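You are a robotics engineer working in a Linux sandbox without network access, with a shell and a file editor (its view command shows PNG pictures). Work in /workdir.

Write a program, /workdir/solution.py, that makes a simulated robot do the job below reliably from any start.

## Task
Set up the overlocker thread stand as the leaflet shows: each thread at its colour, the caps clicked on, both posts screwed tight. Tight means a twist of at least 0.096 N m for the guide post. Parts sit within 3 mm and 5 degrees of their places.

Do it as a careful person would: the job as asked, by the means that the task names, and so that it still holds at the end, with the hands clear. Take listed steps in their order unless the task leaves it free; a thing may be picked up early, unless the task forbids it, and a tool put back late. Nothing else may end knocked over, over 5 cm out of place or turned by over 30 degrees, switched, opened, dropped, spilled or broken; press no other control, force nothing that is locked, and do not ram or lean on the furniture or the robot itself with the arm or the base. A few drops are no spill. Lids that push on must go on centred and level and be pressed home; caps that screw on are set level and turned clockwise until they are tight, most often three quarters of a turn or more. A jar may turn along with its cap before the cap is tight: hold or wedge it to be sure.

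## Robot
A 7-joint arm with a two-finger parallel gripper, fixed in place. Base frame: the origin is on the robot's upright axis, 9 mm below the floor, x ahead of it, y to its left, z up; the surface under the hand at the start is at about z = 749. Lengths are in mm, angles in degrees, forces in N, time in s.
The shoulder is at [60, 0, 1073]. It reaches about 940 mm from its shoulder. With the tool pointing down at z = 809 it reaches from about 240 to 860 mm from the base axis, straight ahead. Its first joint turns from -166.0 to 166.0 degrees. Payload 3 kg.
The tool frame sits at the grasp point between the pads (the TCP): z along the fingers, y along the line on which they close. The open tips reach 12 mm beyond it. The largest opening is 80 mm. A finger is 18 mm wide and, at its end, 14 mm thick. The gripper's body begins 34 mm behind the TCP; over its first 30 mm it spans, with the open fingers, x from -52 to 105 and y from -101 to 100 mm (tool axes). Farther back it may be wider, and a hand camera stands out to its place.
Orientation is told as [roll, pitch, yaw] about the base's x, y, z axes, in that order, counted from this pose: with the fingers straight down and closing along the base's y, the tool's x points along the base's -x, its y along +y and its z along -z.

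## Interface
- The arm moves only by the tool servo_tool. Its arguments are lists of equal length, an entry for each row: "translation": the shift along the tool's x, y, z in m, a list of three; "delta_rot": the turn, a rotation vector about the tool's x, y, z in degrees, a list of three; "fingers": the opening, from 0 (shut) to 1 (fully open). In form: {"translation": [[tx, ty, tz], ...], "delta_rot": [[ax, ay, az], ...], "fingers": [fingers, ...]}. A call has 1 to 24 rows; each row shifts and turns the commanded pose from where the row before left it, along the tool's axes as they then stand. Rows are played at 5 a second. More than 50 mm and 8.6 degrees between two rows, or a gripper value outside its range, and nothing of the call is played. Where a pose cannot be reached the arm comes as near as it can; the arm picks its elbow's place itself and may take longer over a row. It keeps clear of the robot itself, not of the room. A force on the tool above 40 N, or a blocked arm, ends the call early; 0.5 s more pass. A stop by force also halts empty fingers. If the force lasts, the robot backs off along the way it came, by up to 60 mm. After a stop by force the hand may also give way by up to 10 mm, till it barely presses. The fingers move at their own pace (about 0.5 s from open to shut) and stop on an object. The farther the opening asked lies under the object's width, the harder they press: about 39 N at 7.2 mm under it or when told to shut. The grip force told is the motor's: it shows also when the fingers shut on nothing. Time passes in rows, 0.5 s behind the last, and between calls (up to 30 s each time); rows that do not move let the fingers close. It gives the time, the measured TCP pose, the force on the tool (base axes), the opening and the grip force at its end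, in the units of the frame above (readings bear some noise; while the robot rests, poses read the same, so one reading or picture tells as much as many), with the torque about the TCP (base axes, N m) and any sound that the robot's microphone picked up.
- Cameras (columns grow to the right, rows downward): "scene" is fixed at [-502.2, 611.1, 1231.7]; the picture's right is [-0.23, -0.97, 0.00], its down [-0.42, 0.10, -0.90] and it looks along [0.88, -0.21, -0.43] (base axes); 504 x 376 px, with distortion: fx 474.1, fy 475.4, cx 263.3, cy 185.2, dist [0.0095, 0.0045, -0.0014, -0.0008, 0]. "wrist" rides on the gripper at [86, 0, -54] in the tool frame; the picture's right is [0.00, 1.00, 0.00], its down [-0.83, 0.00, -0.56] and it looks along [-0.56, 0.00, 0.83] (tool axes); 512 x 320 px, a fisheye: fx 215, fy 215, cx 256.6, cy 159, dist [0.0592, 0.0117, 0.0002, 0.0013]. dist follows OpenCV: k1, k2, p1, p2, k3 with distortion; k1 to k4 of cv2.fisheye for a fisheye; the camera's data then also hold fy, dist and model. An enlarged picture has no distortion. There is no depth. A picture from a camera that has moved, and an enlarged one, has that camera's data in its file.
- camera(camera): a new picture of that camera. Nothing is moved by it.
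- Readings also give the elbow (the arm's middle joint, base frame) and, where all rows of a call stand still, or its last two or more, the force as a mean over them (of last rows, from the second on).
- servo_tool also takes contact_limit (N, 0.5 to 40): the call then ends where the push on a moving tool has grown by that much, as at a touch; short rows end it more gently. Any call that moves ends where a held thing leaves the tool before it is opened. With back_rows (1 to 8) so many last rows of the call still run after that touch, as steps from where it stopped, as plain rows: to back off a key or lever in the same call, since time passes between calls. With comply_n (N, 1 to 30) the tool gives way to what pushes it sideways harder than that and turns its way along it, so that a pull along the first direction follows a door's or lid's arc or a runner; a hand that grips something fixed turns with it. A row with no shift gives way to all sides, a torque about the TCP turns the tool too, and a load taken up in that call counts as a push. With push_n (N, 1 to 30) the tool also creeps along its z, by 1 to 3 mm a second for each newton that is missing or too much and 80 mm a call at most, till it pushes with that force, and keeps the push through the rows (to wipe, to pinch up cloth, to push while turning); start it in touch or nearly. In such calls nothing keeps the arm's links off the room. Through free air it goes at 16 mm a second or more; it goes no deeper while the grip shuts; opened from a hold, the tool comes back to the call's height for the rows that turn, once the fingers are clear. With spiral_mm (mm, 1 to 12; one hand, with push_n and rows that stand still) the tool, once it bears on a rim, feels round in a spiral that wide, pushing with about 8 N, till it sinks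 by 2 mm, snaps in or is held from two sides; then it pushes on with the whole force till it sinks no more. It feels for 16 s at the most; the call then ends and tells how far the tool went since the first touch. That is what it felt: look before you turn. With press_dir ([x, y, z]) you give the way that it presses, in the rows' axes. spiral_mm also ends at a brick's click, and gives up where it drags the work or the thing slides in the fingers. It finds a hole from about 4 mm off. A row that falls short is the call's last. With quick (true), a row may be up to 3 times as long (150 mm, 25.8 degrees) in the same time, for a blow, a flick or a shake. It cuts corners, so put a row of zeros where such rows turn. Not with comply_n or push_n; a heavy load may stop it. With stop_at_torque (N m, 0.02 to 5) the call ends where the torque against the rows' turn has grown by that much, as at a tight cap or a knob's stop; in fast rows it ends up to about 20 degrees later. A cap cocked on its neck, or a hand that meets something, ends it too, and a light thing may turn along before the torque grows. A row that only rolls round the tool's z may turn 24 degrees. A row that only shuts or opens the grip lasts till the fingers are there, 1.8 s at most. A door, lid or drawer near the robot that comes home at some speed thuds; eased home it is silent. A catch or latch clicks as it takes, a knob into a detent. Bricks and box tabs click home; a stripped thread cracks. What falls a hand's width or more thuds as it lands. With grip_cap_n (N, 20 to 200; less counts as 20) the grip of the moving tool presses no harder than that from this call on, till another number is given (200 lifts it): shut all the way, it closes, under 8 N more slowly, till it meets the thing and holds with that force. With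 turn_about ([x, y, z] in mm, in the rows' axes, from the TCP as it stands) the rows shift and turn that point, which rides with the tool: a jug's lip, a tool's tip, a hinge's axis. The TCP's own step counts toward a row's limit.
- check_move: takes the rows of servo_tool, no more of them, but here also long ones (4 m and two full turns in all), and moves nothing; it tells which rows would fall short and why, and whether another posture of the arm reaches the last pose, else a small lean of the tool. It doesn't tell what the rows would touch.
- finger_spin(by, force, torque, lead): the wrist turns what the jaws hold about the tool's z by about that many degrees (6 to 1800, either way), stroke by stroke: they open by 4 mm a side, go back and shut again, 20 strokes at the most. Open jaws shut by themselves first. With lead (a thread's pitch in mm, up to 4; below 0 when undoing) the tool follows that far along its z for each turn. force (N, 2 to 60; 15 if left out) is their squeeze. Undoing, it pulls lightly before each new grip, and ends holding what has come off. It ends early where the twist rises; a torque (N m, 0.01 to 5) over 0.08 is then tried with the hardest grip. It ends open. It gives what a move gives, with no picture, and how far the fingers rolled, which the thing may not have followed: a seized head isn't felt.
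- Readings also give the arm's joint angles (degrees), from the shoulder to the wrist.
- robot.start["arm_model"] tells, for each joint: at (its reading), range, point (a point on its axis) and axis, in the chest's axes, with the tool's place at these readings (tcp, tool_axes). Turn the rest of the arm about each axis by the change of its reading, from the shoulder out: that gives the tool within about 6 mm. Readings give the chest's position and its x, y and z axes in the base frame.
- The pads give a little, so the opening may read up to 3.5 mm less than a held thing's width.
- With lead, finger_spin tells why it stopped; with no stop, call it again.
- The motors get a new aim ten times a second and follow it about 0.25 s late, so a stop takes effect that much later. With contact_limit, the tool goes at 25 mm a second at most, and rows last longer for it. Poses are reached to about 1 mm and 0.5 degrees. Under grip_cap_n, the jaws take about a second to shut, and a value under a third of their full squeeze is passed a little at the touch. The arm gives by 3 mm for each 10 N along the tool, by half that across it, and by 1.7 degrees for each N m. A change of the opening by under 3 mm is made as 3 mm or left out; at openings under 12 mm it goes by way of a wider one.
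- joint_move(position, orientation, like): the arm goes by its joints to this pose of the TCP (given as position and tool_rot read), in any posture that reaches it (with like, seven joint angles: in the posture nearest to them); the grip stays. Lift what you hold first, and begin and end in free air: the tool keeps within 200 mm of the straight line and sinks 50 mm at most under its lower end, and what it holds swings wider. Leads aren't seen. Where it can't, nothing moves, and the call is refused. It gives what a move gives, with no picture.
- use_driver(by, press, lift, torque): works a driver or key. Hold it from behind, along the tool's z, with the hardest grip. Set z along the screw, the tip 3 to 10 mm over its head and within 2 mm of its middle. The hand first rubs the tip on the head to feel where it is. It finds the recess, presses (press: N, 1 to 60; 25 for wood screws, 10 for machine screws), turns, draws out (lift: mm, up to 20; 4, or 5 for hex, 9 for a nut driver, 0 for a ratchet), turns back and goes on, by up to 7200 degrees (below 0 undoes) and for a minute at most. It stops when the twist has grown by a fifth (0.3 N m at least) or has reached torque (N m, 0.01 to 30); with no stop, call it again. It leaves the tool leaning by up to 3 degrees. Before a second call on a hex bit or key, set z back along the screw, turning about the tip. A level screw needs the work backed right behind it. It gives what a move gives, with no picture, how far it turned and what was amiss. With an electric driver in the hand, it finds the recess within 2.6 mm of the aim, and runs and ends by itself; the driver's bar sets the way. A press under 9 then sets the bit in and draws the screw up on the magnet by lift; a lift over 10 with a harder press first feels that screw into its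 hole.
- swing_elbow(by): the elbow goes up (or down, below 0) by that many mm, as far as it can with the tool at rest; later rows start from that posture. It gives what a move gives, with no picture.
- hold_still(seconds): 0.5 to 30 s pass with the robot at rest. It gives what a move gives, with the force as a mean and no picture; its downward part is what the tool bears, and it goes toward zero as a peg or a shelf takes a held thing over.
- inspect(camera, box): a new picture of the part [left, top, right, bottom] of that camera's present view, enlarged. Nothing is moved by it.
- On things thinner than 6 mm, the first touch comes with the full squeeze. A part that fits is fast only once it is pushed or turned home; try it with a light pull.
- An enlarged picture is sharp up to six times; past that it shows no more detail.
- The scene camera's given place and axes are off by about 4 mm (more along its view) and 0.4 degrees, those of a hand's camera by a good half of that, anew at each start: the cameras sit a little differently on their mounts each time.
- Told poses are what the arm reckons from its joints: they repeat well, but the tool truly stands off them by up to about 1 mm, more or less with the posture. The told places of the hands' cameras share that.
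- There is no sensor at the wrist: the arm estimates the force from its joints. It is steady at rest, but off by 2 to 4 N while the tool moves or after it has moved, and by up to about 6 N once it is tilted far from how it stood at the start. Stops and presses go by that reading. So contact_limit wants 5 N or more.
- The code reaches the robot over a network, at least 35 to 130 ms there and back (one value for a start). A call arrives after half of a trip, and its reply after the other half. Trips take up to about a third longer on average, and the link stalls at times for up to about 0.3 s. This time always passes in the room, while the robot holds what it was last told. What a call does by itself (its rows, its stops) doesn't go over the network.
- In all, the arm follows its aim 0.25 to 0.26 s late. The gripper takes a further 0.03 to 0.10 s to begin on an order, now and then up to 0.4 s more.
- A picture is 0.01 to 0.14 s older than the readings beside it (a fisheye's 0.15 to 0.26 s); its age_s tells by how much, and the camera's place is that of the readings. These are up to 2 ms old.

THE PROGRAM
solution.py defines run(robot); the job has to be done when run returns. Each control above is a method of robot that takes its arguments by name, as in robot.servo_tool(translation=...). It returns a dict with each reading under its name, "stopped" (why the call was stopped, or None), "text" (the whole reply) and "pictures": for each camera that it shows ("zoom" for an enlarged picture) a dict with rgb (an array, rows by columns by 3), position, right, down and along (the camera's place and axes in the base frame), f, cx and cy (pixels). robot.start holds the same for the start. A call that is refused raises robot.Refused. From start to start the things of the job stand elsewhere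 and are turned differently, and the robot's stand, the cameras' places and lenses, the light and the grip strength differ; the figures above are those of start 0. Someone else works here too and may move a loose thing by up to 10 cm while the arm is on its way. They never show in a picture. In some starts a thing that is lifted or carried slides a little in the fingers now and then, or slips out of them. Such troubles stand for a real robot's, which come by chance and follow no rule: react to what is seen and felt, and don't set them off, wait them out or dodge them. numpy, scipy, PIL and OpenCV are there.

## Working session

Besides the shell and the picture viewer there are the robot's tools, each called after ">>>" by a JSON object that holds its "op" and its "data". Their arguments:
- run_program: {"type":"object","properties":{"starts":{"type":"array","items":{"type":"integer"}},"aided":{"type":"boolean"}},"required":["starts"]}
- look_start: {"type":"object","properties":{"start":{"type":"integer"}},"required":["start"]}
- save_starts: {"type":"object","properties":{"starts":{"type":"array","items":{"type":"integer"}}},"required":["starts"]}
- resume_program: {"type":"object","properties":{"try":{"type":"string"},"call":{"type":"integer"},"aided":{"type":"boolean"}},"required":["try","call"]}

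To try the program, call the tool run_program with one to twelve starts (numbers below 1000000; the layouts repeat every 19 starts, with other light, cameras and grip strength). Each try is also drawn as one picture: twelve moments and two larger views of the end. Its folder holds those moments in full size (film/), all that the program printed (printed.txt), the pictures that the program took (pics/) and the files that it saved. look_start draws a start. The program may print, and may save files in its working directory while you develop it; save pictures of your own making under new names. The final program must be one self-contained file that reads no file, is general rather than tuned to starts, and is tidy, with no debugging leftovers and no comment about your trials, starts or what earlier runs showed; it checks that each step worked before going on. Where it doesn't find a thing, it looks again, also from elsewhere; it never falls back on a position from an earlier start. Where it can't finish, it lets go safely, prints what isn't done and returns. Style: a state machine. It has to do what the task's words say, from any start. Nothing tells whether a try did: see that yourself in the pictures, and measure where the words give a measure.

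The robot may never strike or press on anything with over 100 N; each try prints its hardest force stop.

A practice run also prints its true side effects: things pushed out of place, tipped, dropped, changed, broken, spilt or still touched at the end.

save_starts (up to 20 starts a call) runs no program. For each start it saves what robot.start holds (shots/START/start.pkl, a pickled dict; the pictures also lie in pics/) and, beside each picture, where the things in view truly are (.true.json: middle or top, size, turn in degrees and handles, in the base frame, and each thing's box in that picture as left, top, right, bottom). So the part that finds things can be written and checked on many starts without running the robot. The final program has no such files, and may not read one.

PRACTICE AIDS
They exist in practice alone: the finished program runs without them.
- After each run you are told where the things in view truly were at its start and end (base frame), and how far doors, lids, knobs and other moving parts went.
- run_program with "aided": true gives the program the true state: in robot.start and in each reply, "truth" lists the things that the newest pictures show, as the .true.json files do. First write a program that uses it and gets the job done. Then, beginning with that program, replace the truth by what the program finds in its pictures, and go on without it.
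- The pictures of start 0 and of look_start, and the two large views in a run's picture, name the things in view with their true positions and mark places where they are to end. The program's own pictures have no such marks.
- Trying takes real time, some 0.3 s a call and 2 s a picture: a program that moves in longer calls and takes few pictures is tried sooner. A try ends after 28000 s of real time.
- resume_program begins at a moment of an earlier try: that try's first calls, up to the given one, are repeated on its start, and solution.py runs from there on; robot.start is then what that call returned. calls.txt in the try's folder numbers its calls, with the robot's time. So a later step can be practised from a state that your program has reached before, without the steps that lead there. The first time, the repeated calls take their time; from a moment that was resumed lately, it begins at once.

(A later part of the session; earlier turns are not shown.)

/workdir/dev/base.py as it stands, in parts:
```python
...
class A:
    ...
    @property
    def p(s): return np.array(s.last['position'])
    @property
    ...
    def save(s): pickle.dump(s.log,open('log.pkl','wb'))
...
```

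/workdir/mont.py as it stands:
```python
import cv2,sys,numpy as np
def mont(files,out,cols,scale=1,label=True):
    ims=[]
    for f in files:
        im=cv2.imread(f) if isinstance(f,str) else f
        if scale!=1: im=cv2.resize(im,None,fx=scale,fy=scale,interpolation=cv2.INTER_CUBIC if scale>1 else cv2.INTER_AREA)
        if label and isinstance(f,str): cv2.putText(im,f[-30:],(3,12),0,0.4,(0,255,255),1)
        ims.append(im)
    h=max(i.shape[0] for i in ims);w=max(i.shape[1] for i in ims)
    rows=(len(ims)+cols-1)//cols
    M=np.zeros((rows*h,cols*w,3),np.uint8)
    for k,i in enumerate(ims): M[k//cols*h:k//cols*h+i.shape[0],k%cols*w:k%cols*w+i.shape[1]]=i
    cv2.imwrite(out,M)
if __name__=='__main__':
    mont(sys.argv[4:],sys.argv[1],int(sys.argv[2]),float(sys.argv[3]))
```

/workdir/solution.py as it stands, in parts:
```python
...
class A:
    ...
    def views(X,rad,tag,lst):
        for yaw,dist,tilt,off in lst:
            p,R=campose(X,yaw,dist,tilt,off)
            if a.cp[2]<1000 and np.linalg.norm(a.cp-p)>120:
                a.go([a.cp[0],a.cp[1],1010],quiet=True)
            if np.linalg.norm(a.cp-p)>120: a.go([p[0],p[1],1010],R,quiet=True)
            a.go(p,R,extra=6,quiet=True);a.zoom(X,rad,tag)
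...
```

View /workdir/pics/m1.png

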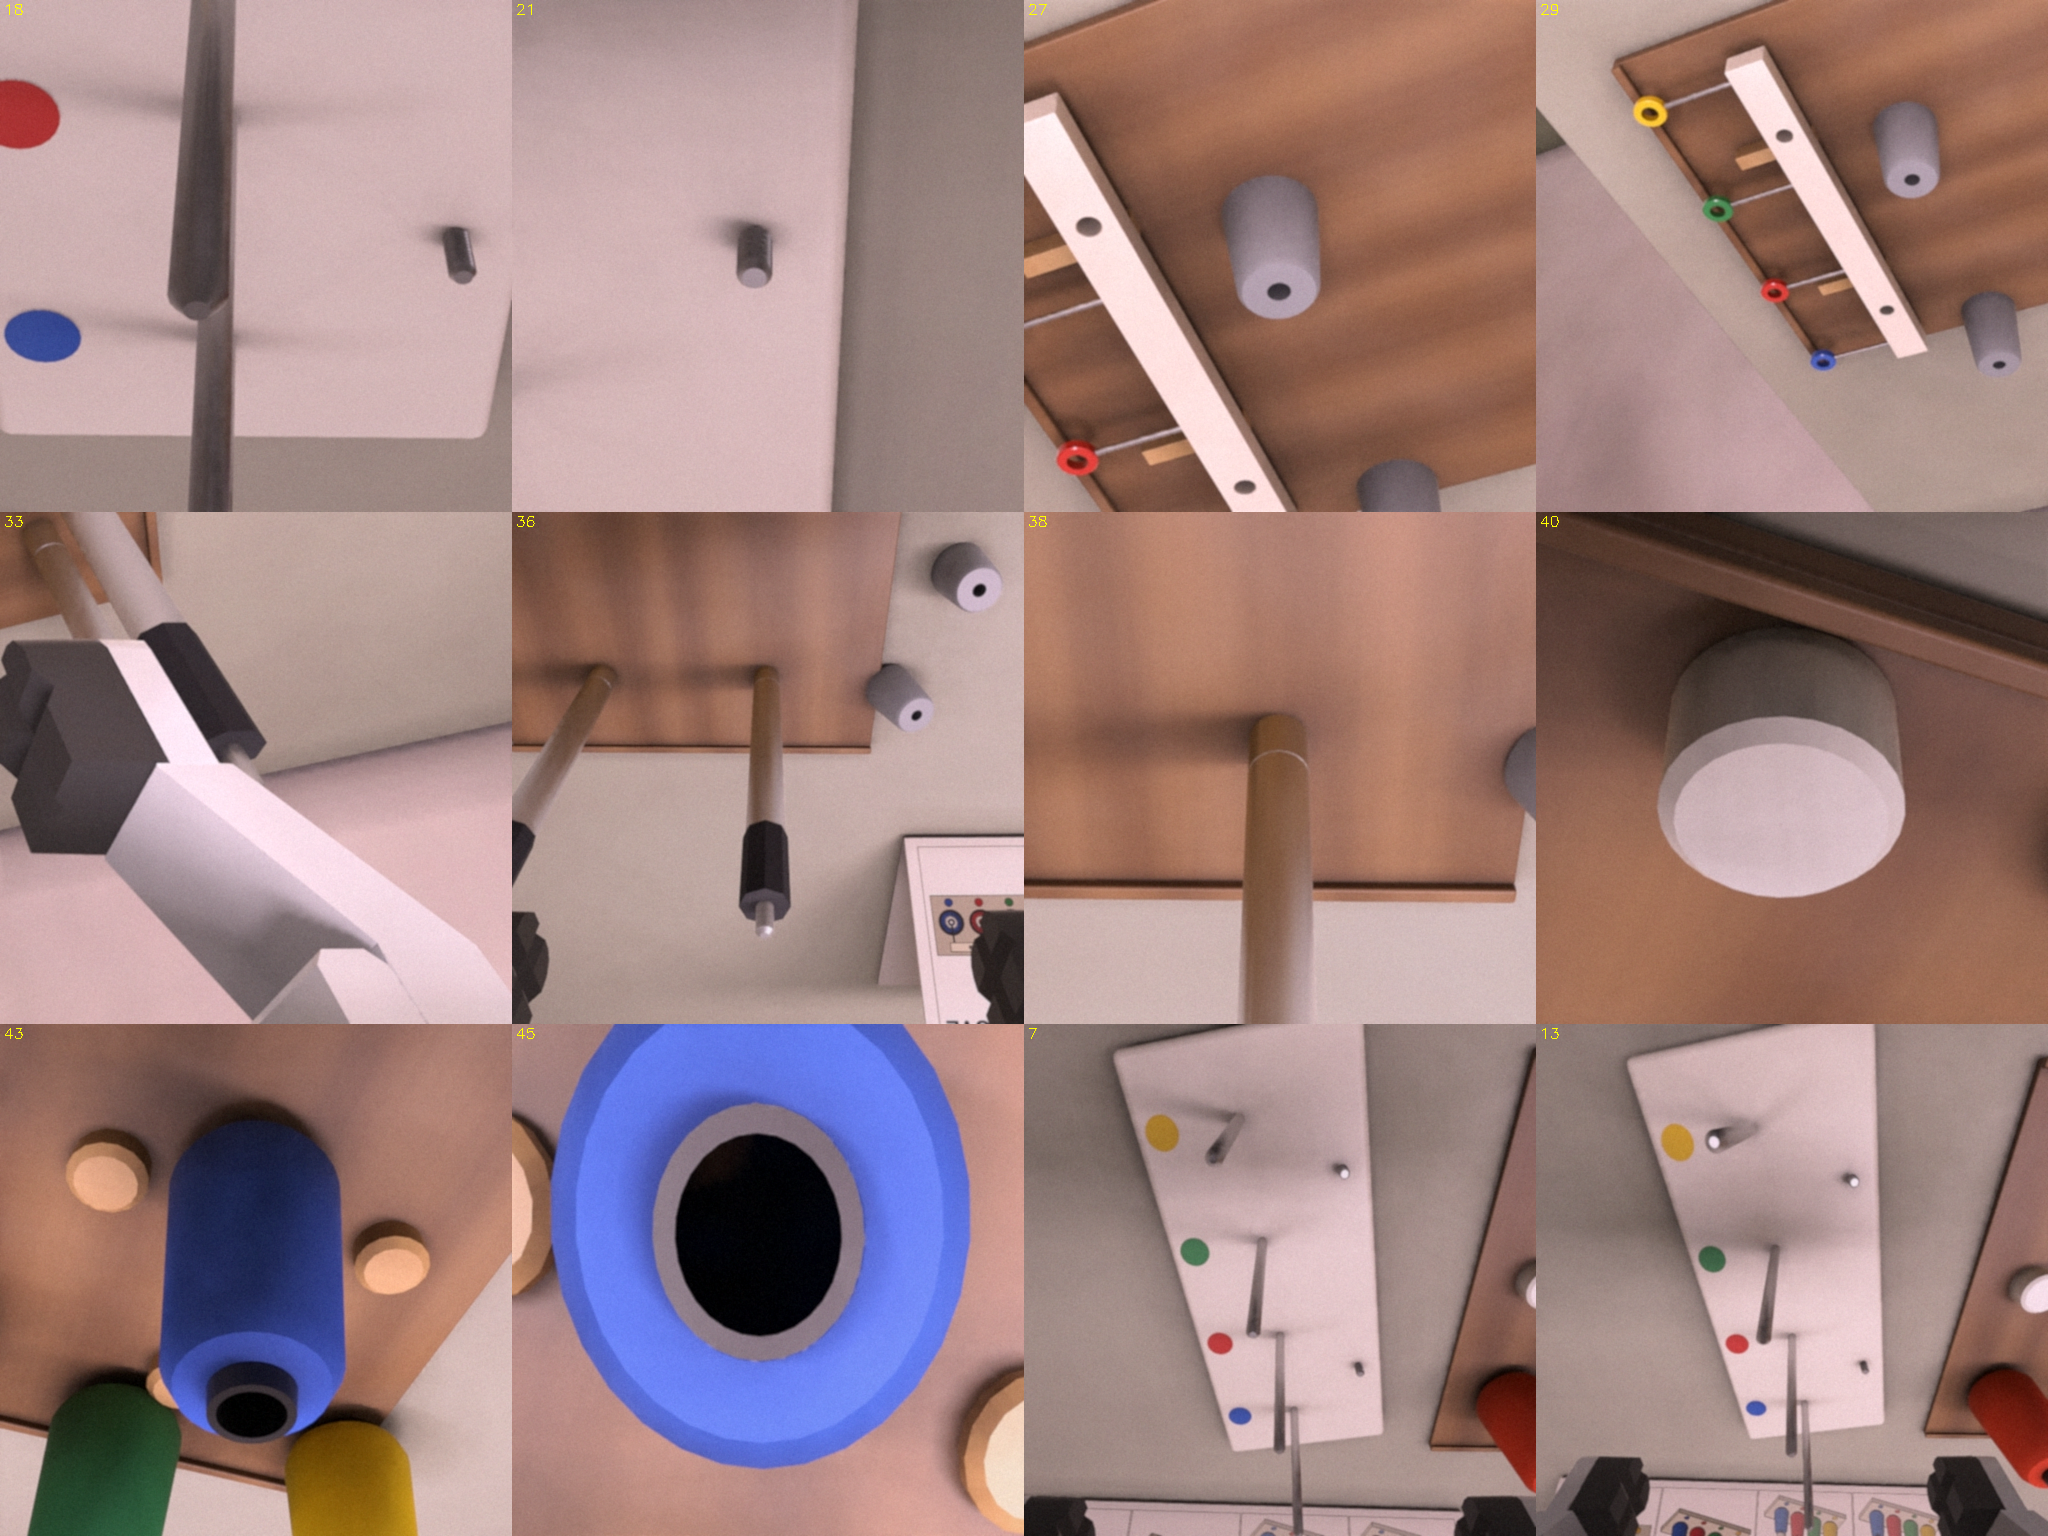

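```bash
mkdir -p /workdir/src; cd /workdir; cat > src/a_geom.py <<'E'
"""Sets up an overlocker thread stand: centring cones, threads, caps, posts, guide bar.

Parts are found by fitting their outlines to enlarged pictures of the wrist camera.
Poses are 4 x 4 matrices in the base frame; lengths are in mm, angles in degrees.
"""
import itertools

import cv2
import numpy as np
from scipy.optimize import least_squares
from scipy.spatial.transform import Rotation

# ---------------------------------------------------------------- geometry

EX, EY, EZ = np.eye(3)
norm = np.linalg.norm
inv = np.linalg.inv


def unit(v):
    return v / np.maximum(norm(v, axis=-1, keepdims=True), 1e-9)


def rot(vector):
    return Rotation.from_rotvec(np.asarray(vector, float), degrees=True).as_matrix()


def rotvec(matrix):
    return Rotation.from_matrix(matrix[:3, :3]).as_rotvec(degrees=True)


def frame(axes=None, origin=(0, 0, 0)):
    pose = np.eye(4)
    if axes is not None:
        pose[:3, :3] = axes[:3, :3]
    pose[:3, 3] = origin
    return pose


def shift(vector):
    return frame(None, vector)


def turn(vector):
    return frame(rot(vector))


def apply(pose, points):
    return np.asarray(points, float) @ pose[:3, :3].T + pose[:3, 3]


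def angle(a, b):
    return np.degrees(np.arccos(np.clip(unit(a) @ unit(b), -1, 1)))


def bearing(v):
    return np.degrees(np.arctan2(v[1], v[0]))


def heading(degrees):
    a = np.radians(degrees)
    return np.stack([np.cos(a), np.sin(a), np.zeros_like(a)], -1)


def swing(a, b):
    """The smallest rotation that takes direction a to direction b."""
    axis = np.cross(a, b)
    return rot(unit(axis if norm(axis) > 1e-9 else EX) * angle(a, b))


def blend(a, b, t):
    axes = a[:3, :3] @ rot(t * rotvec(inv(a) @ b))
    return frame(axes, (1 - t) * a[:3, 3] + t * b[:3, 3])


def box_distance(points, boxes):
    """Signed distances from points (..., 3) to boxes (n, 2, 3), as (..., n)."""
    out = np.abs(points[..., None, :] - boxes.mean(1)) - (boxes[:, 1] - boxes[:, 0]) / 2
    return norm(np.maximum(out, 0), axis=-1) + np.minimum(out.max(-1), 0)


# ---------------------------------------------------------------- shapes


class Lathe:
    """A solid of revolution about z from (radius, height) pairs; one pair makes a flat ring."""

    def __init__(self, profile, at=(0, 0), rings=None, count=32):
        self.r, self.z = np.array(profile, float).T
        self.at = np.array([at[0], at[1], 0.0])
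        self.rings = range(len(profile)) if rings is None else rings
        self.count = count

    def edges(self, eye):
        eye = eye - self.at
        round_ = heading(bearing(eye) + (np.arange(self.count) + 0.5) * 360 / self.count)
        for i in self.rings:
            yield self.at + self.r[i] * round_ + self.z[i] * EZ, round_[:, [1, 0, 2]] * [-1, 1, 0]
        for r, z, dr, dz in zip(self.r, self.z, np.diff(self.r), np.diff(self.z)):
            if dz < 5:
                continue
            cos = (r + dr / dz * (eye[2] - z)) / max(norm(eye[:2]), 1e-6)
            t = np.linspace(0.08, 0.92, int(np.clip(round(dz / 3), 3, 16)))[:, None]
            for side in (-1, 1) if abs(cos) < 1 else ():
                out = heading(bearing(eye) + side * np.degrees(np.arccos(cos)))
                yield (self.at + (r + t * dr) * out + (z + t * dz) * EZ,
                       np.tile(unit(dr * out + dz * EZ), (len(t), 1)))

    def holds(self, points, grow):
        z = points[..., 2]
        radius = np.hypot(points[..., 0] - self.at[0], points[..., 1] - self.at[1])
        return ((z > self.z[0] - grow) & (z < self.z[-1] + grow)
                & (radius < np.interp(z, self.z, self.r) + grow))

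    def skin(self):
        for z in np.linspace(self.z[0], self.z[-1], int(np.ptp(self.z) / 4) + 2):
            r = np.interp(z, self.z, self.r)
            yield self.at + z * EZ + r * heading(np.linspace(0, 360, int(r) + 3, endpoint=False))


class Block:
    """A box between two corners."""

    def __init__(self, low, high, drawn=True):
        self.box = np.array([low, high], float)
        self.drawn = drawn

    def lines(self, spacing):
        for axis, a, b in itertools.product(range(3), (0, 1), (0, 1)):
            low, high = self.box[:, axis]
            count = int((high - low) / spacing) + 3
            points = np.empty((count, 3))
            points[:, axis] = low + (high - low) * (np.arange(count) + 0.5) / count
            points[:, axis - 1], points[:, axis - 2] = self.box[a, axis - 1], self.box[b, axis - 2]
            yield points, np.tile(np.eye(3)[axis], (count, 1))

    def edges(self, eye):
        return self.lines(9) if self.drawn else ()

    def holds(self, points, grow):
        return ((points > self.box[0] - grow) & (points < self.box[1] + grow)).all(-1)

    def skin(self):
        return (points for points, _ in self.lines(5))


class Shape:
    """A rigid thing made of solids."""

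    RAY = np.array([0.6, 1.2, 2, 3, 4.5, 6.5, 9, 12, 16, 21, 27, 35, 45, 60, 80, 110, 150])

    def __init__(self, *solids):
        self.solids = solids
        self.skin = np.vstack([points for solid in solids for points in solid.skin()])
        self.height = self.skin[:, 2].max()
        self.middle = self.height / 2 * EZ
        self.reach = norm(self.skin - self.middle, axis=1).max()

    def outline(self, eye):
        """Points and tangents of the edges seen from eye, all in the thing's own frame."""
        edges = [edge for solid in self.solids for edge in solid.edges(eye)]
        points, tangents = (np.vstack(column) for column in zip(*edges))
        rays = points[:, None] + self.RAY[:, None] * unit(eye - points)[:, None]
        seen = np.ones(len(points), bool)
        for solid in self.solids:
            seen &= ~solid.holds(rays, -0.03).any(1)
        return points[seen], tangents[seen]
E
cat > dev/meas.py <<'E'
exec(open('/workdir/src/a_geom.py').read())
import pickle,glob,sys
sys.path.insert(0,'/workdir')
from mont import mont
np.set_printoptions(precision=2,suppress=True,linewidth=170)
MOUNT=frame(np.array([[0,1,0],[-.82667,0,-.56269],[-.56269,0,.82667]]).T,[85.2,.4,-54.2])
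class V:
    def __init__(s,l):
        P=l['pic'];s.rgb=P['rgb'];s.im=cv2.GaussianBlur(P['rgb'].astype(np.float32),(0,0),.7);s.f=P['f'];s.c=np.array([P['cx'],P['cy']]);s.l=l
        s.told=frame(np.array([P['right'],P['down'],P['along']]).T,P['position']);s.cam=s.told;s.tool=s.told@inv(MOUNT)
    def set(s,m): s.cam=s.told@frame(rot(m[3:6]),m[:3]);return s
    def project(s,X):
        c=(X-s.cam[:3,3])@s.cam[:3,:3];return s.c+s.f*c[...,:2]/c[...,2:]
def find(v,X,T,w):
    u=v.project(X);t=unit(v.project(X+.1*T)-u);n=t[:,::-1]*[1,-1]
    s=np.arange(-w-1,w+1.01,.5)
    g=(u[:,None,None]+s[:,None,None]*n[:,None,None]+np.array([-1.5,0,1.5])[:,None]*t[:,None,None]).astype(np.float32)
    p=cv2.remap(v.im,g.reshape(len(u),-1,2),None,cv2.INTER_CUBIC,borderMode=cv2.BORDER_REPLICATE).reshape(len(u),len(s),3,3).mean(2)
    d=norm(p[:,2:]-p[:,:-2],axis=2);a,b,c=d[:,:-2],d[:,1:-1],d[:,2:];ss=s[2:-2]
    sc=((b>=a)&(b>c)&(b>2.5))*np.minimum(b,10)*np.exp(-.5*(ss/(.6*w))**2)
    k=sc.argmax(1);i=np.arange(len(u));ok=(sc[i,k]>0)&(u>3).all(1)&(u<508).all(1)
    off=ss[k]+.25*(a-c)[i,k]/np.minimum((a+c-2*b)[i,k],-1e-6)
    return u+off[:,None]*n,n,ok
def alledges(sh,pose,v):
    eye=apply(inv(pose),v.cam[:3,3]);e=[x for s in sh.solids for x in s.edges(eye)];P,T=(np.vstack(c) for c in zip(*e))
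    return P,T,eye
def gfit(build,x,views,ws=(8,5,3,2,1.5,1.5),draw=None,sig=None):
    """build(x,i,view)->(shape,pose), may set the view's camera"""
    x=np.array(x,float);x0=x.copy();sig=np.full(len(x),30.) if sig is None else np.array(sig)
    for w in ws:
        D=[]
        for i,v in enumerate(views):
            sh,pose=build(x,i,v);P,T,eye=alledges(sh,pose,v)
            rays=P[:,None]+Shape.RAY[:,None]*unit(eye-P)[:,None];seen=~np.any([s.holds(rays,-.03).any(1) for s in sh.solids],0)
            q,n,ok=find(v,apply(pose,P),T@pose[:3,:3].T,w);D.append((q,n,ok&seen,seen))
        def res(x,split=False):
            o=[]
            for i,(v,(q,n,ok,_)) in enumerate(zip(views,D)):
                sh,pose=build(x,i,v);P=alledges(sh,pose,v)[0]
                if len(P)!=len(q): o.append(np.full(ok.sum(),5.));continue
                o.append(((v.project(apply(pose,P))-q)*n).sum(1)[ok])
            return o if split else np.concatenate(o+[(x-x0)/sig*.1])
        r=least_squares(res,x,loss='cauchy',f_scale=w/4,max_nfev=8,diff_step=None);x=r.x
    print('med resid',[round(float(np.median(abs(o))),2) for o in res(x,True)])
    if draw is not None:
        ims=[]
        for i in draw:
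            v=views[i];sh,pose=build(x,i,v);P=alledges(sh,pose,v)[0][D[i][3]];im=v.rgb[:,:,::-1].copy()
            for u in v.project(apply(pose,P)): cv2.circle(im,tuple((u*8).astype(int)),8,(0,255,0),-1,cv2.LINE_AA,3)
            IMS.append(im)
    return x
IMS=[]
class S0:
    def __init__(s,*a): s.solids=a
def load(run): return [V(l) for l in pickle.load(open(glob.glob(f'/workdir/runs/{run}*/log.pkl')[0],'rb'))]
E
cat > dev/m1.py <<'E'
exec(open('dev/meas.py').read())
L=load('004')
def foot(g):
    p,dy,dr,sr,sh,sy,sx,tr,th,pd=g
    return S0(*[Lathe([(dr,0)],(k*pd,dy),count=16) for k in (-1.5,-.5,.5,1.5)],*[Lathe([(sr,0),(sr,sh-2),(1.5,sh)],(k*p,0),rings=[0,2],count=12) for k in (-1.5,-.5,.5,1.5)],*[Lathe([(tr,0),(tr,th-1),(2,th)],(k*sx,sy),rings=[0,2],count=12) for k in (-1,1)])
vs=L[5:23]
g0=[66,-38,7.5,3,114,48,66,3,12,66]
def b0(x,i,v):
    v.set(x[4:10]);return S0(*foot(g0).solids[:4]),frame(rot([0,0,x[3]]),x[:3])
x=gfit(b0,[354.4,435,766,59.9,1.3,1,4.5,.1,.2,-.7],vs[:12]);print(x)
def b(x,i,v):
    v.set(x[4:10]);return foot(x[10:20]),frame(rot([0,0,x[3]]),x[:3])
x=gfit(b,np.r_[x,g0],vs,ws=(10,8,5,3,2));print(x)
def b2(x,i,v):
    v.set(x[4:10]+x[20+6*i:26+6*i]);return foot(x[10:20]),frame(rot([0,0,x[3]]),x[:3])
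np.save('dev/x_foot.npy',x)
gfit(b,x,vs,ws=(2,),draw=[0,2,4,12,13,16]);mont(IMS,'pics/m1.png',3)
for i,v in enumerate(vs[:12]):
    def b3(y,i,v): v.set(x[4:10]);return foot(x[10:20]),frame(rot(y[3:])@rot([0,0,x[3]]),x[:3]+y[:3])
    print(gfit(b3,np.zeros(6),[v],ws=(3,2,1.5)))
E
time python3 dev/m1.py
```

```text
med resid [0.94, 0.98, 0.65, 0.63, 0.49, 0.76, 0.99, 0.75, 0.62, 0.4, 0.57, 0.45]
[355.18 434.81 767.99  60.37   0.69   3.62   4.99   0.42   0.41  -1.11]
med resid [0.95, 0.65, 0.52, 0.62, 0.76, 0.95, 1.0, 0.71, 0.65, 0.51, 0.67, 0.58, 0.58, 0.97, 0.67, 1.15, 1.24, 1.31]
[354.4  435.29 767.75  60.68   0.49   3.65   4.76   0.49   0.47  -1.32  65.57 -38.1    8.61   1.12 113.71  48.7   65.85   2.6   11.5   65.5 ]
med resid [0.95, 0.65, 0.53, 0.62, 0.77, 0.98, 0.99, 0.71, 0.64, 0.49, 0.68, 0.55, 0.69, 1.0, 0.65, 1.16, 1.2, 1.31]
med resid [0.47]
[-0.36 -0.04  0.35 -0.48 -0.63  0.33]
med resid [0.5]
[ 0.55 -0.54 -1.22 -0.2  -0.83  0.31]
med resid [0.29]
[ 0.54  0.13 -0.61 -0.15 -0.42 -0.08]
med resid [0.45]
[ 0.1   0.27  0.17  0.01 -0.32 -0.23]
med resid [0.47]
[ 0.09  0.27 -0.04  0.02 -0.18 -0.15]
med resid [0.63]
[ 0.06  0.35 -0.92 -0.15 -0.23 -0.43]
med resid [0.35]
[ 0.21 -0.3  -0.46 -0.27 -1.02 -0.03]
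med resid [0.3]
[-0.26  0.11  0.77  0.66  0.29 -0.14]
med resid [0.4]
[ 0.45 -0.07  0.02 -0.07 -0.35 -0.06]
med resid [0.37]
[-0.39 -0.2   0.37 -0.3   0.03 -0.01]
med resid [0.3]
[ 0.02 -0.12  0.21  0.31  0.3   0.06]
med resid [0.4]
[-0.02 -0.12  0.42  0.02  0.07 -0.02]
real	0m10.249s
user	0m12.163s
sys	0m0.244s
```

View /workdir/pics/m1.png

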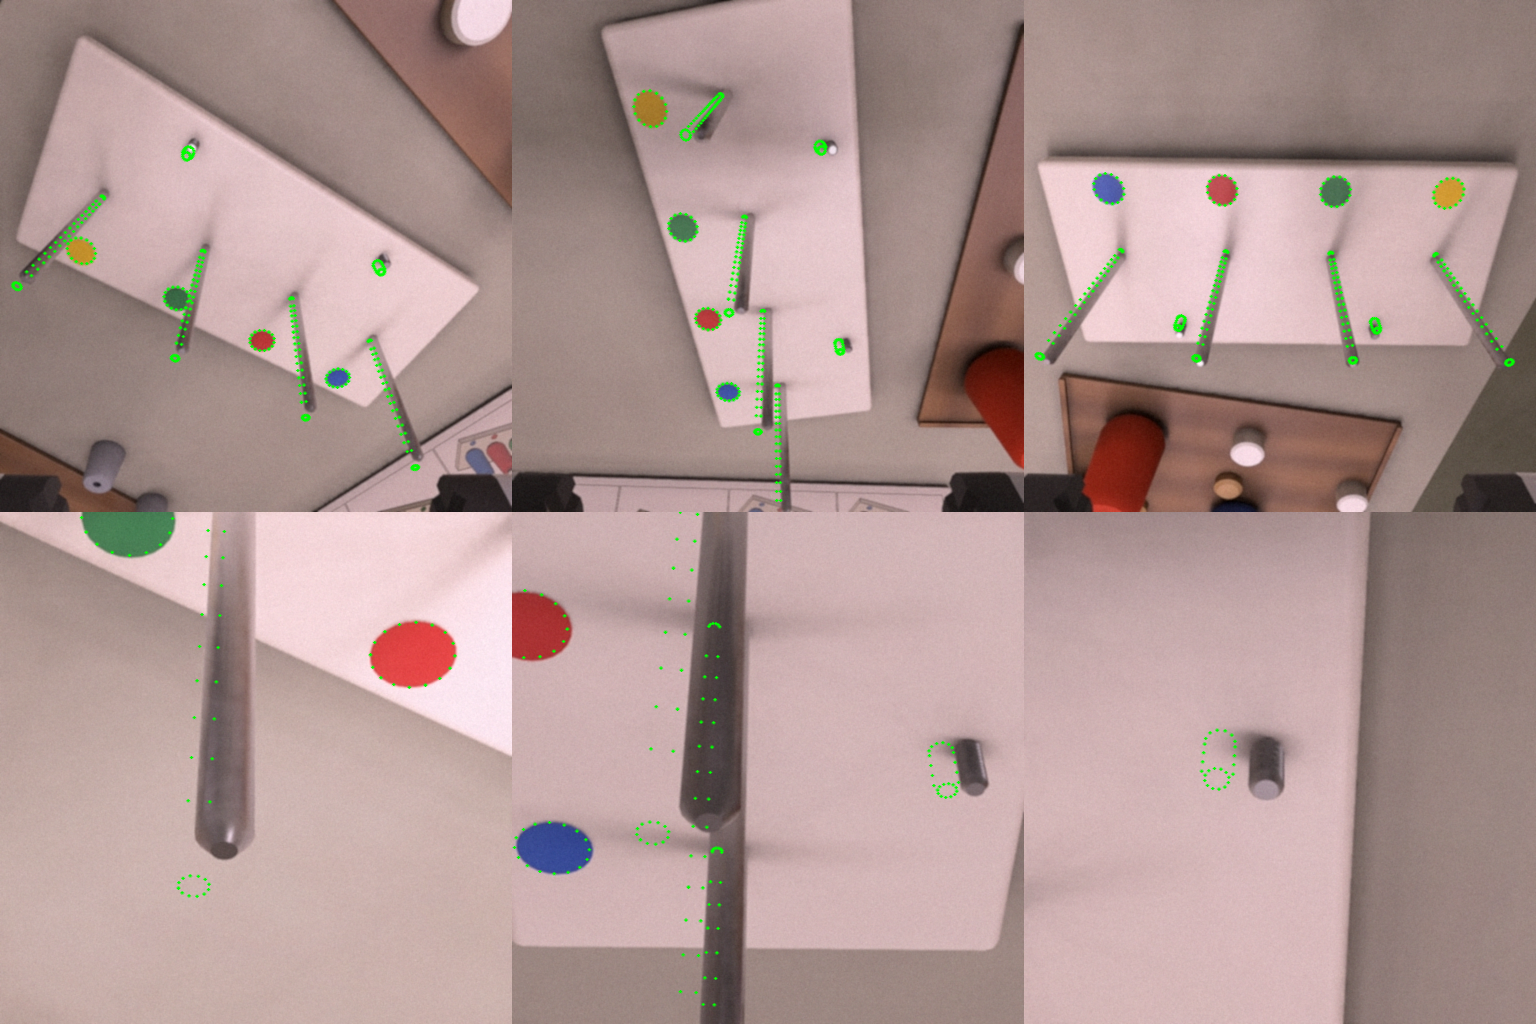

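```bash
cd /workdir; sed -i 's/g0=\[.*/g0=[66,-42,8.7,3,112,52,66,3,12,66]/; s/\[354.4,435,766,59.9/[351.2,437,767,59.9/' dev/m1.py; python3 dev/m1.py | grep -v "^med resid \[[0-9.]*\]"
```

```text
med resid [0.24, 0.23, 0.15, 0.19, 0.15, 0.17, 0.22, 0.15, 0.27, 0.12, 0.13, 0.07]
[351.42 436.93 767.71  59.28   1.19   2.21   2.54   0.18   0.08  -0.01]
med resid [0.24, 0.21, 0.18, 0.21, 0.24, 0.28, 0.22, 0.21, 0.36, 0.19, 0.24, 0.19, 0.64, 0.52, 0.66, 0.39, 0.46, 0.38]
[351.4  436.9  767.43  59.15   1.21   1.7    2.68   0.11   0.06   0.12  65.97 -42.03   8.67   2.91 111.91  51.    66.08   2.94  11.89  66.02]
med resid [0.25, 0.22, 0.19, 0.21, 0.23, 0.28, 0.23, 0.22, 0.36, 0.19, 0.24, 0.18, 0.7, 0.51, 0.71, 0.37, 0.42, 0.39]
[ 0.11 -0.    0.06  0.07  0.04  0.  ]
[ 0.11 -0.   -0.12  0.04 -0.1   0.01]
[-0.07 -0.02  0.06 -0.02  0.05 -0.01]
[-0.05  0.09  0.15 -0.01  0.04  0.  ]
[ 0.12  0.06 -0.   -0.04 -0.    0.02]
[ 0.1   0.08 -0.18 -0.06 -0.1   0.03]
[ 0.01 -0.14 -0.06  0.04 -0.12  0.  ]
[-0.05 -0.14 -0.11 -0.07 -0.    0.02]
[-0.01 -0.15 -0.51  0.02 -0.03  0.01]
[ 0.08  0.17 -0.11  0.02  0.04  0.01]
[-0.03 -0.17 -0.3  -0.02  0.02 -0.  ]
[ 0.05  0.01  0.26 -0.07 -0.04 -0.02]
```

View /workdir/pics/m1.png

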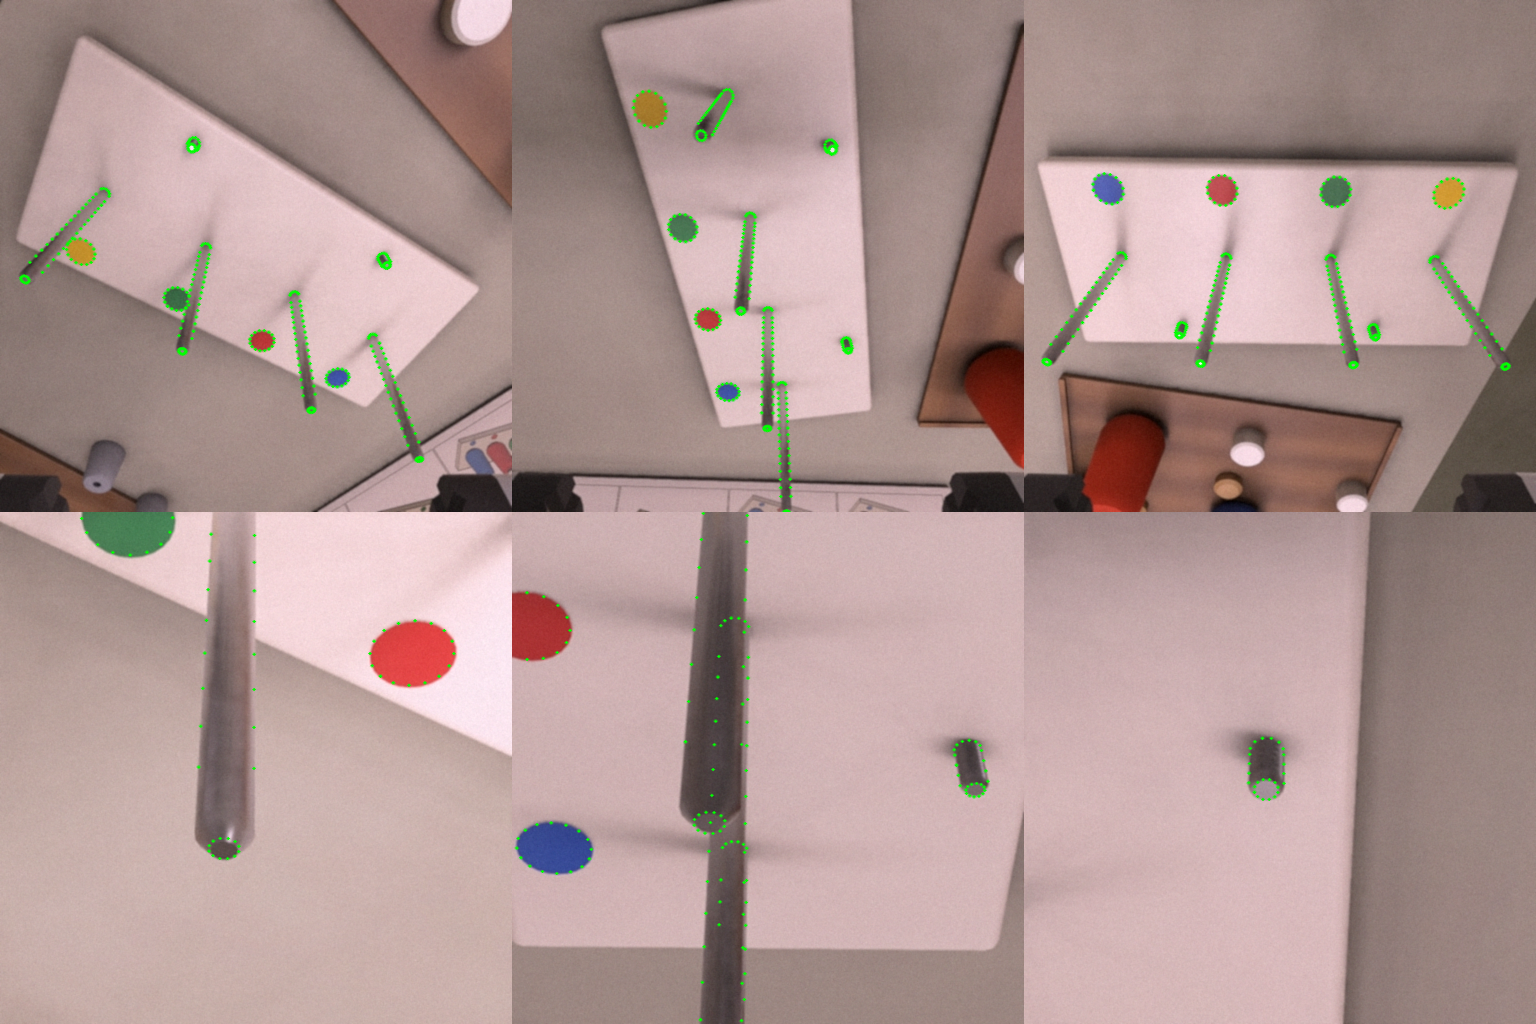

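```bash
cd /workdir; cat > dev/m2.py <<'E'
exec(open('dev/meas.py').read())
L=load('004');m=np.load('dev/x_foot.npy')[4:10]
for v in L:v.set(m)
W=(12,8,5,3,2,1.5)
def grey(x,i,v): return S0(Lathe([(x[3],0),(x[4],x[5])]),Lathe([(x[6],x[5])],count=12)),shift(x[:3])
print('grey',gfit(grey,[590,183,755,15.3,11.5,36,3.3],L[26:29],W,draw=[1]))
print('grey',gfit(grey,[536,305,749,15.3,11.5,36,3.3],L[23:26],W))
def cap(x,i,v): return S0(Lathe([(x[3],0),(x[7],x[4]),(x[5],x[6])])),shift(x[:3])
print('cap',gfit(cap,[110,499,755,14,17,12,19,14],L[39:42],W,draw=[1]))
def th(x,i,v): return S0(Lathe([(x[3],x[4]),(x[5],x[6]),(x[7],x[8]),(x[9],x[10])],rings=[1,2,3]),Lathe([(x[11],x[10]),(x[12],95)]),Lathe([(x[13],95)])),shift(x[:3])
print('thread',gfit(th,[136,611,755,24,5,27,10,20,84,17,88,10.5,10,8],L[42:46],W,draw=[1,3]))
def post(x,i,v): return S0(Lathe([(x[3],0),(x[3],x[4])],rings=[0]),Lathe([(x[5],x[4]),(x[5],x[6])]),Lathe([(x[7],x[6]),(x[7],x[8]-1.5),(1.5,x[8])],count=12)),shift(x[:3])
print('post',gfit(post,[658,277,755,8,146,8.7,182,3,192],[L[32],L[34]]+L[35:39],W,draw=[0,1,3]))
def bar(x,i,v): return S0(Block([-x[4],-x[5],0],[x[4],x[5],x[6]]),*[Lathe([(x[7],x[6])],(k*x[8],0),count=12) for k in(-1,1)],*[Lathe([(x[9],x[10]),(x[9],x[11])],(k*66,x[12]),count=16) for k in (-1.5,-.5,.5,1.5)],*[Lathe([(x[13],x[11])],(k*66,x[12]),count=16) for k in (-1.5,-.5,.5,1.5)]),frame(rot([0,0,x[3]]),x[:3])
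c=np.array([565,107,763])+25.5*heading(47.)
print('bar',gfit(bar,[*c,-43,108.5,8,11,3.3,66,7,4,7,-51,4],L[26:32],W,draw=[1,3]))
mont(IMS,'pics/m1.png',3)
E
python3 dev/m2.py
```

```text
med resid [0.87, 0.31, 0.27]
grey [597.26 171.62 740.01  16.52  11.66  37.5    3.54]
med resid [0.53, 0.62, 0.55]
grey [541.22 298.95 729.86  16.66  11.91  37.5    3.61]
med resid [0.47, 0.41, 0.59]
cap [110.28 499.23 755.87  13.88  16.5   11.97  18.56  13.98]
med resid [0.51, 0.22, 0.35, 0.71]
thread [136.2  611.69 755.45  24.     5.    27.    10.64  21.23  83.39  17.96  88.15   9.86   9.77   7.57]
med resid [0.45, 0.83, 0.45, 0.57, 0.39, 0.64]
post [658.2  276.95 754.47   7.93 145.93   8.5  180.83   2.93 192.83]
med resid [0.91, 0.25, 0.54, 0.54, 0.45, 0.33]
bar [582.18 124.76 763.57 -43.49 108.12   9.    11.1    3.56  65.96   7.26   4.13   7.26 -51.06   3.75]
```

View /workdir/pics/m1.png

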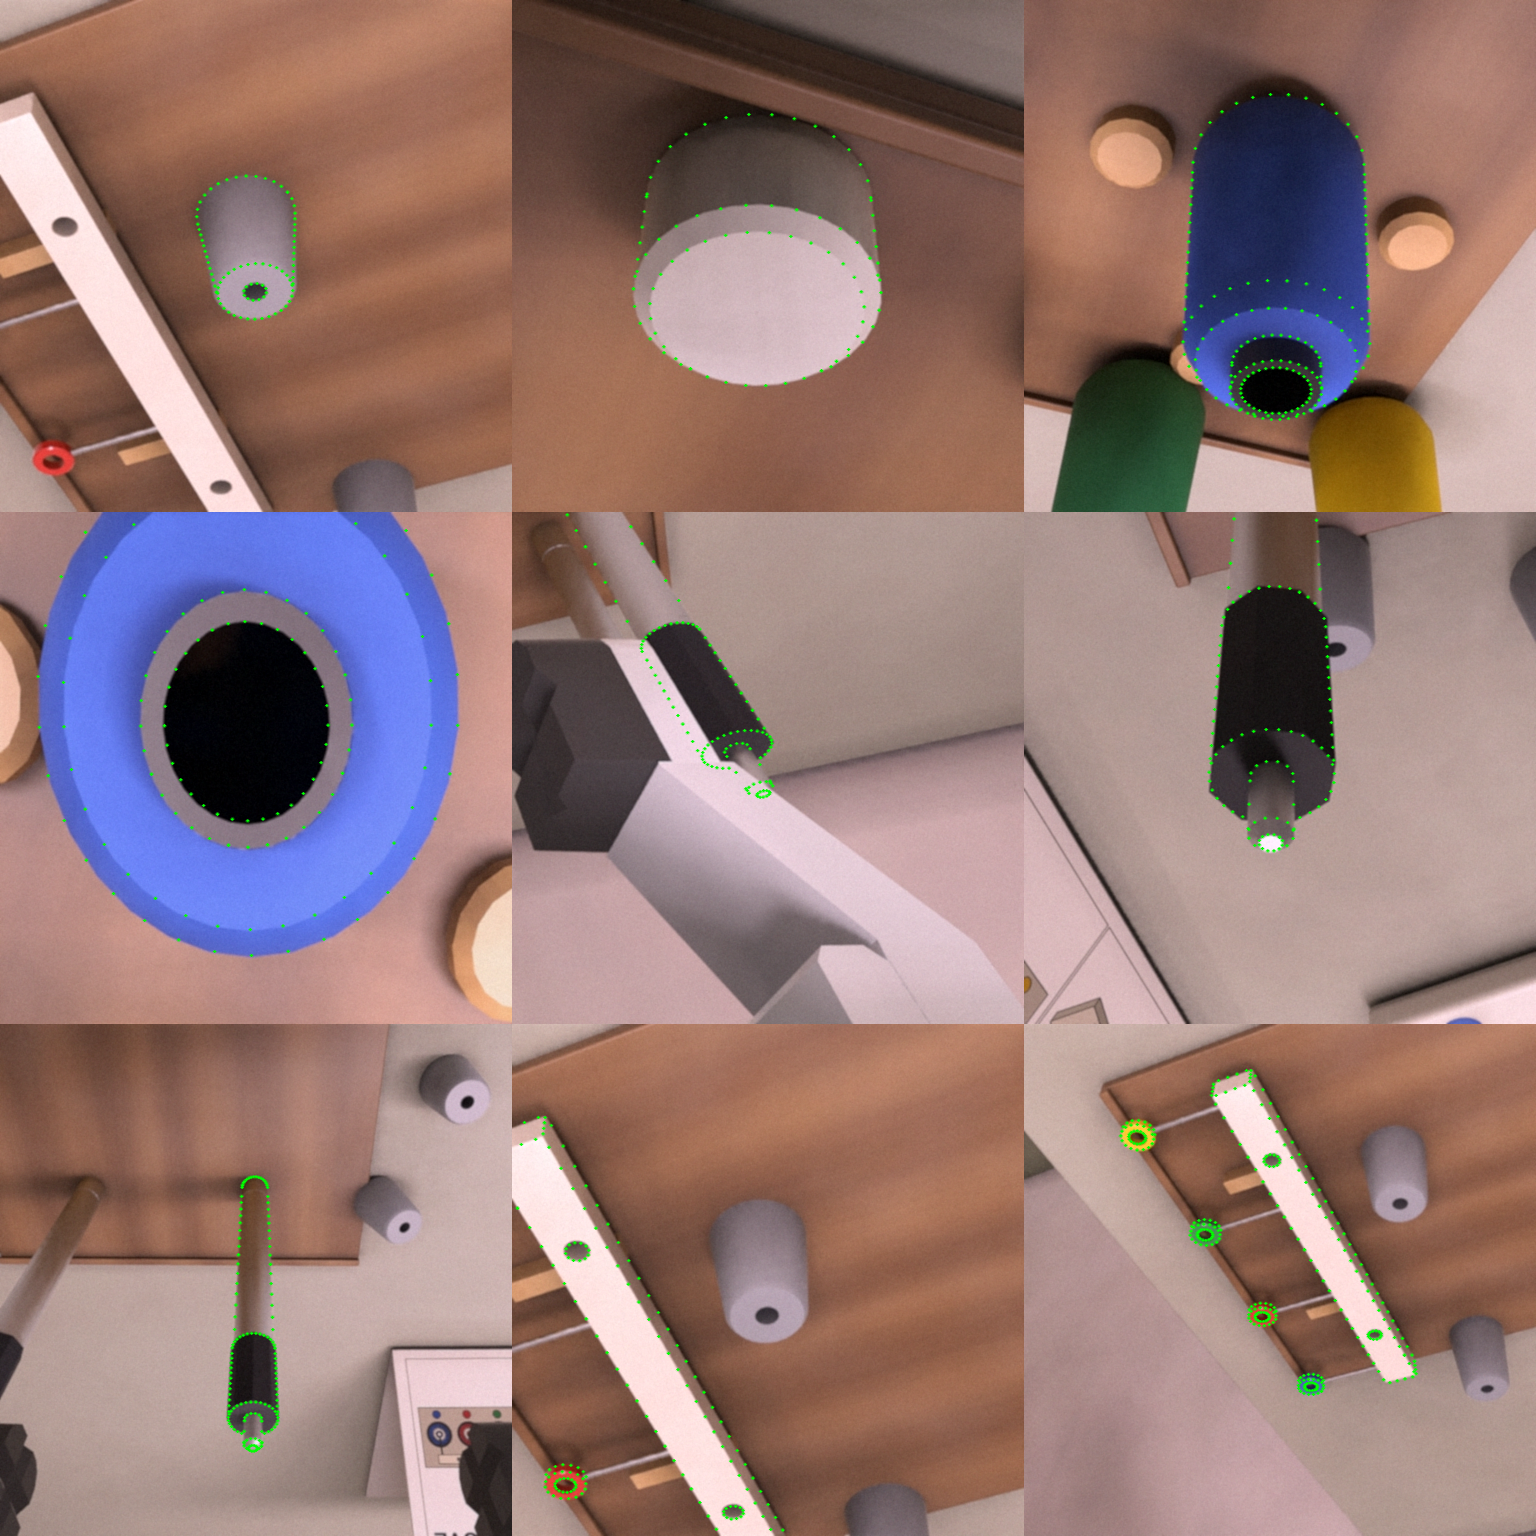

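```bash
cd /workdir; cat > dev/t2.py <<'E'
exec(open('dev/meas.py').read())
L=load('004')
for i,v in enumerate(L[16:]): print(i+16,v.l['tag'],v.l['p'],Rotation.from_matrix(v.l['R']@np.diag([-1,1,-1])).as_euler('xyz',degrees=True),v.l['q'])
E
python3 dev/t2.py; sed -n 72,90p runs/004*/calls.txt
```

```text
16 foot [323.1 459.  987.7] [ -0.1  20.  140. ] [61.6, 5.6, 4.1, 124.2, -23.4, 58.0, -60.4]
17 spindle [323.6 410.1 906.8] [ 0.   0.  -0.1] [58.6, 5.2, -1.3, 139.6, 0.2, 35.1, 57.2]
18 spindle [327.6 404.7 907.5] [ 0.1  0.  60.2] [53.7, 4.8, 2.8, 140.0, -0.2, 35.2, -3.6]
19 spindle [336.7 407.8 907.4] [  0.2   0.1 149.8] [46.6, 6.0, 9.2, 138.4, -1.8, 35.9, -92.7]
20 stud [243.4 406.4 899.9] [ 0.1 -0.3  0.2] [54.1, 0.2, 11.6, 147.8, -0.6, 31.8, 66.0]
21 stud [258.2 381.3 899.4] [ 0.1  0.  59.9] [52.3, -2.0, 10.3, 150.6, 1.0, 31.3, 1.8]
22 stud [297.3 392.4 899.5] [  0.    0.1 150. ] [49.0, 2.2, 9.8, 145.2, -0.9, 32.6, -90.4]
23 grey [ 494.4  321.4 1008.9] [  0.1   0.1 -67. ] [147.5, -98.8, -67.4, 117.9, -87.4, 113.9, -208.7]
24 grey [ 494.2  321.1 1008. ] [  0.1   0.1 -67. ] [147.5, -98.8, -67.5, 118.0, -87.4, 113.8, -208.7]
25 grey [ 493.5  321.3 1007. ] [  0.1   0.1 -67. ] [147.4, -98.9, -67.6, 118.2, -87.5, 113.7, -208.6]
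26 grey [ 491.9  320.2 1005.9] [ -0.1  -0.1 -66.7] [147.3, -98.8, -67.8, 118.4, -87.3, 113.9, -208.7]
27 grey [ 489.6  320.7 1006. ] [ -0.1  -0.1 -66.7] [147.2, -98.8, -67.8, 118.7, -87.1, 113.8, -208.5]
28 grey [ 488.4  319.8 1005.8] [  0.1  -0.3 -66.4] [147.0, -98.7, -67.9, 119.2, -87.2, 113.7, -208.6]
29 bar [ 486.3  319.9 1005.2] [  0.1  -0.3 -66.4] [146.8, -98.7, -68.0, 119.5, -87.1, 113.6, -208.4]
30 bar [ 485.   318.4 1005.3] [ -0.2  -0.7 -65.9] [146.8, -98.5, -68.0, 119.6, -86.8, 114.0, -208.8]
31 bar [ 482.9  317.9 1005.1] [ -0.2  -0.7 -65.9] [146.6, -98.5, -68.0, 120.0, -86.6, 114.0, -208.6]
32 post [ 482.8  317.9 1005.1] [ -0.2  -0.7 -65.9] [146.6, -98.5, -68.0, 120.0, -86.6, 114.0, -208.6]
33 post [ 482.3  318.  1005. ] [  0.1  -0.9 -65.5] [146.5, -98.4, -68.1, 120.2, -86.8, 113.9, -208.8]
34 post [665.6 263.7 987.3] [  0.1  -0.1 120.2] [146.0, -74.4, -87.6, 92.8, -74.1, 91.6, -60.8]
35 postall [ 602.4  308.2 1008. ] [ -0.1  -0.  -29.8] [145.4, -60.8, -91.9, 101.7, -61.6, 82.8, 94.7]
36 postall [ 614.3  229.8 1007.4] [ 0.   0.  46.9] [134.6, -69.6, -84.6, 106.6, -68.9, 89.1, 15.1]
37 postall [ 690.   221.7 1007.4] [  0.   -0.1 119.8] [143.5, -74.6, -85.5, 89.7, -74.5, 94.4, -65.4]
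38 postfoot [587.  199.9 984.4] [-0.1  0.  47.1] [127.1, -70.6, -84.3, 115.6, -70.1, 86.7, 15.9]
39 cap [ 96.6 489.9 819.6] [-0.1 -0.2 30.1] [132.2, 25.6, -42.1, 136.7, 36.7, 28.7, 29.8]
40 cap [104.5 483.4 819.6] [-0.2 -0.2 70.1] [122.4, 21.8, -33.8, 138.7, 28.0, 25.5, -5.2]
41 cap [117.1 485.2 819.5] [ -0.4   0.  120.1] [110.9, 20.0, -24.8, 138.8, 19.9, 24.0, -50.9]
42 thread [ 97.9 609.6 891.7] [ 0.2 -0.3  0.2] [117.2, 28.1, -32.3, 113.4, 20.8, 44.1, 72.7]
43 thread [123.  575.2 891.7] [-0.1  0.  70.2] [104.9, 20.9, -21.4, 120.9, 11.6, 40.0, 5.7]
44 thread [169.5 597.5 891.3] [  0.2   0.  160. ] [87.2, 23.9, -7.9, 114.4, 4.8, 42.2, -83.6]
45 threadtop [163.7 690.  918.7] [ 0.  -0.3 70.3] [98.6, 37.1, -21.0, 90.4, 15.2, 55.1, 2.6]
72 77.8 s inspect
73 81.9 s servo_tool
74 82.0 s inspect
75 83.1 s servo_tool
76 89.5 s servo_tool
77 90.3 s servo_tool
78 90.3 s inspect
79 91.0 s servo_tool
80 91.1 s inspect
81 91.8 s servo_tool
82 92.6 s servo_tool
83 92.6 s inspect
84 93.4 s servo_tool
85 94.1 s servo_tool
86 94.2 s inspect
87 94.9 s servo_tool
88 95.6 s servo_tool
89 95.7 s inspect
90 96.4 s servo_tool
```

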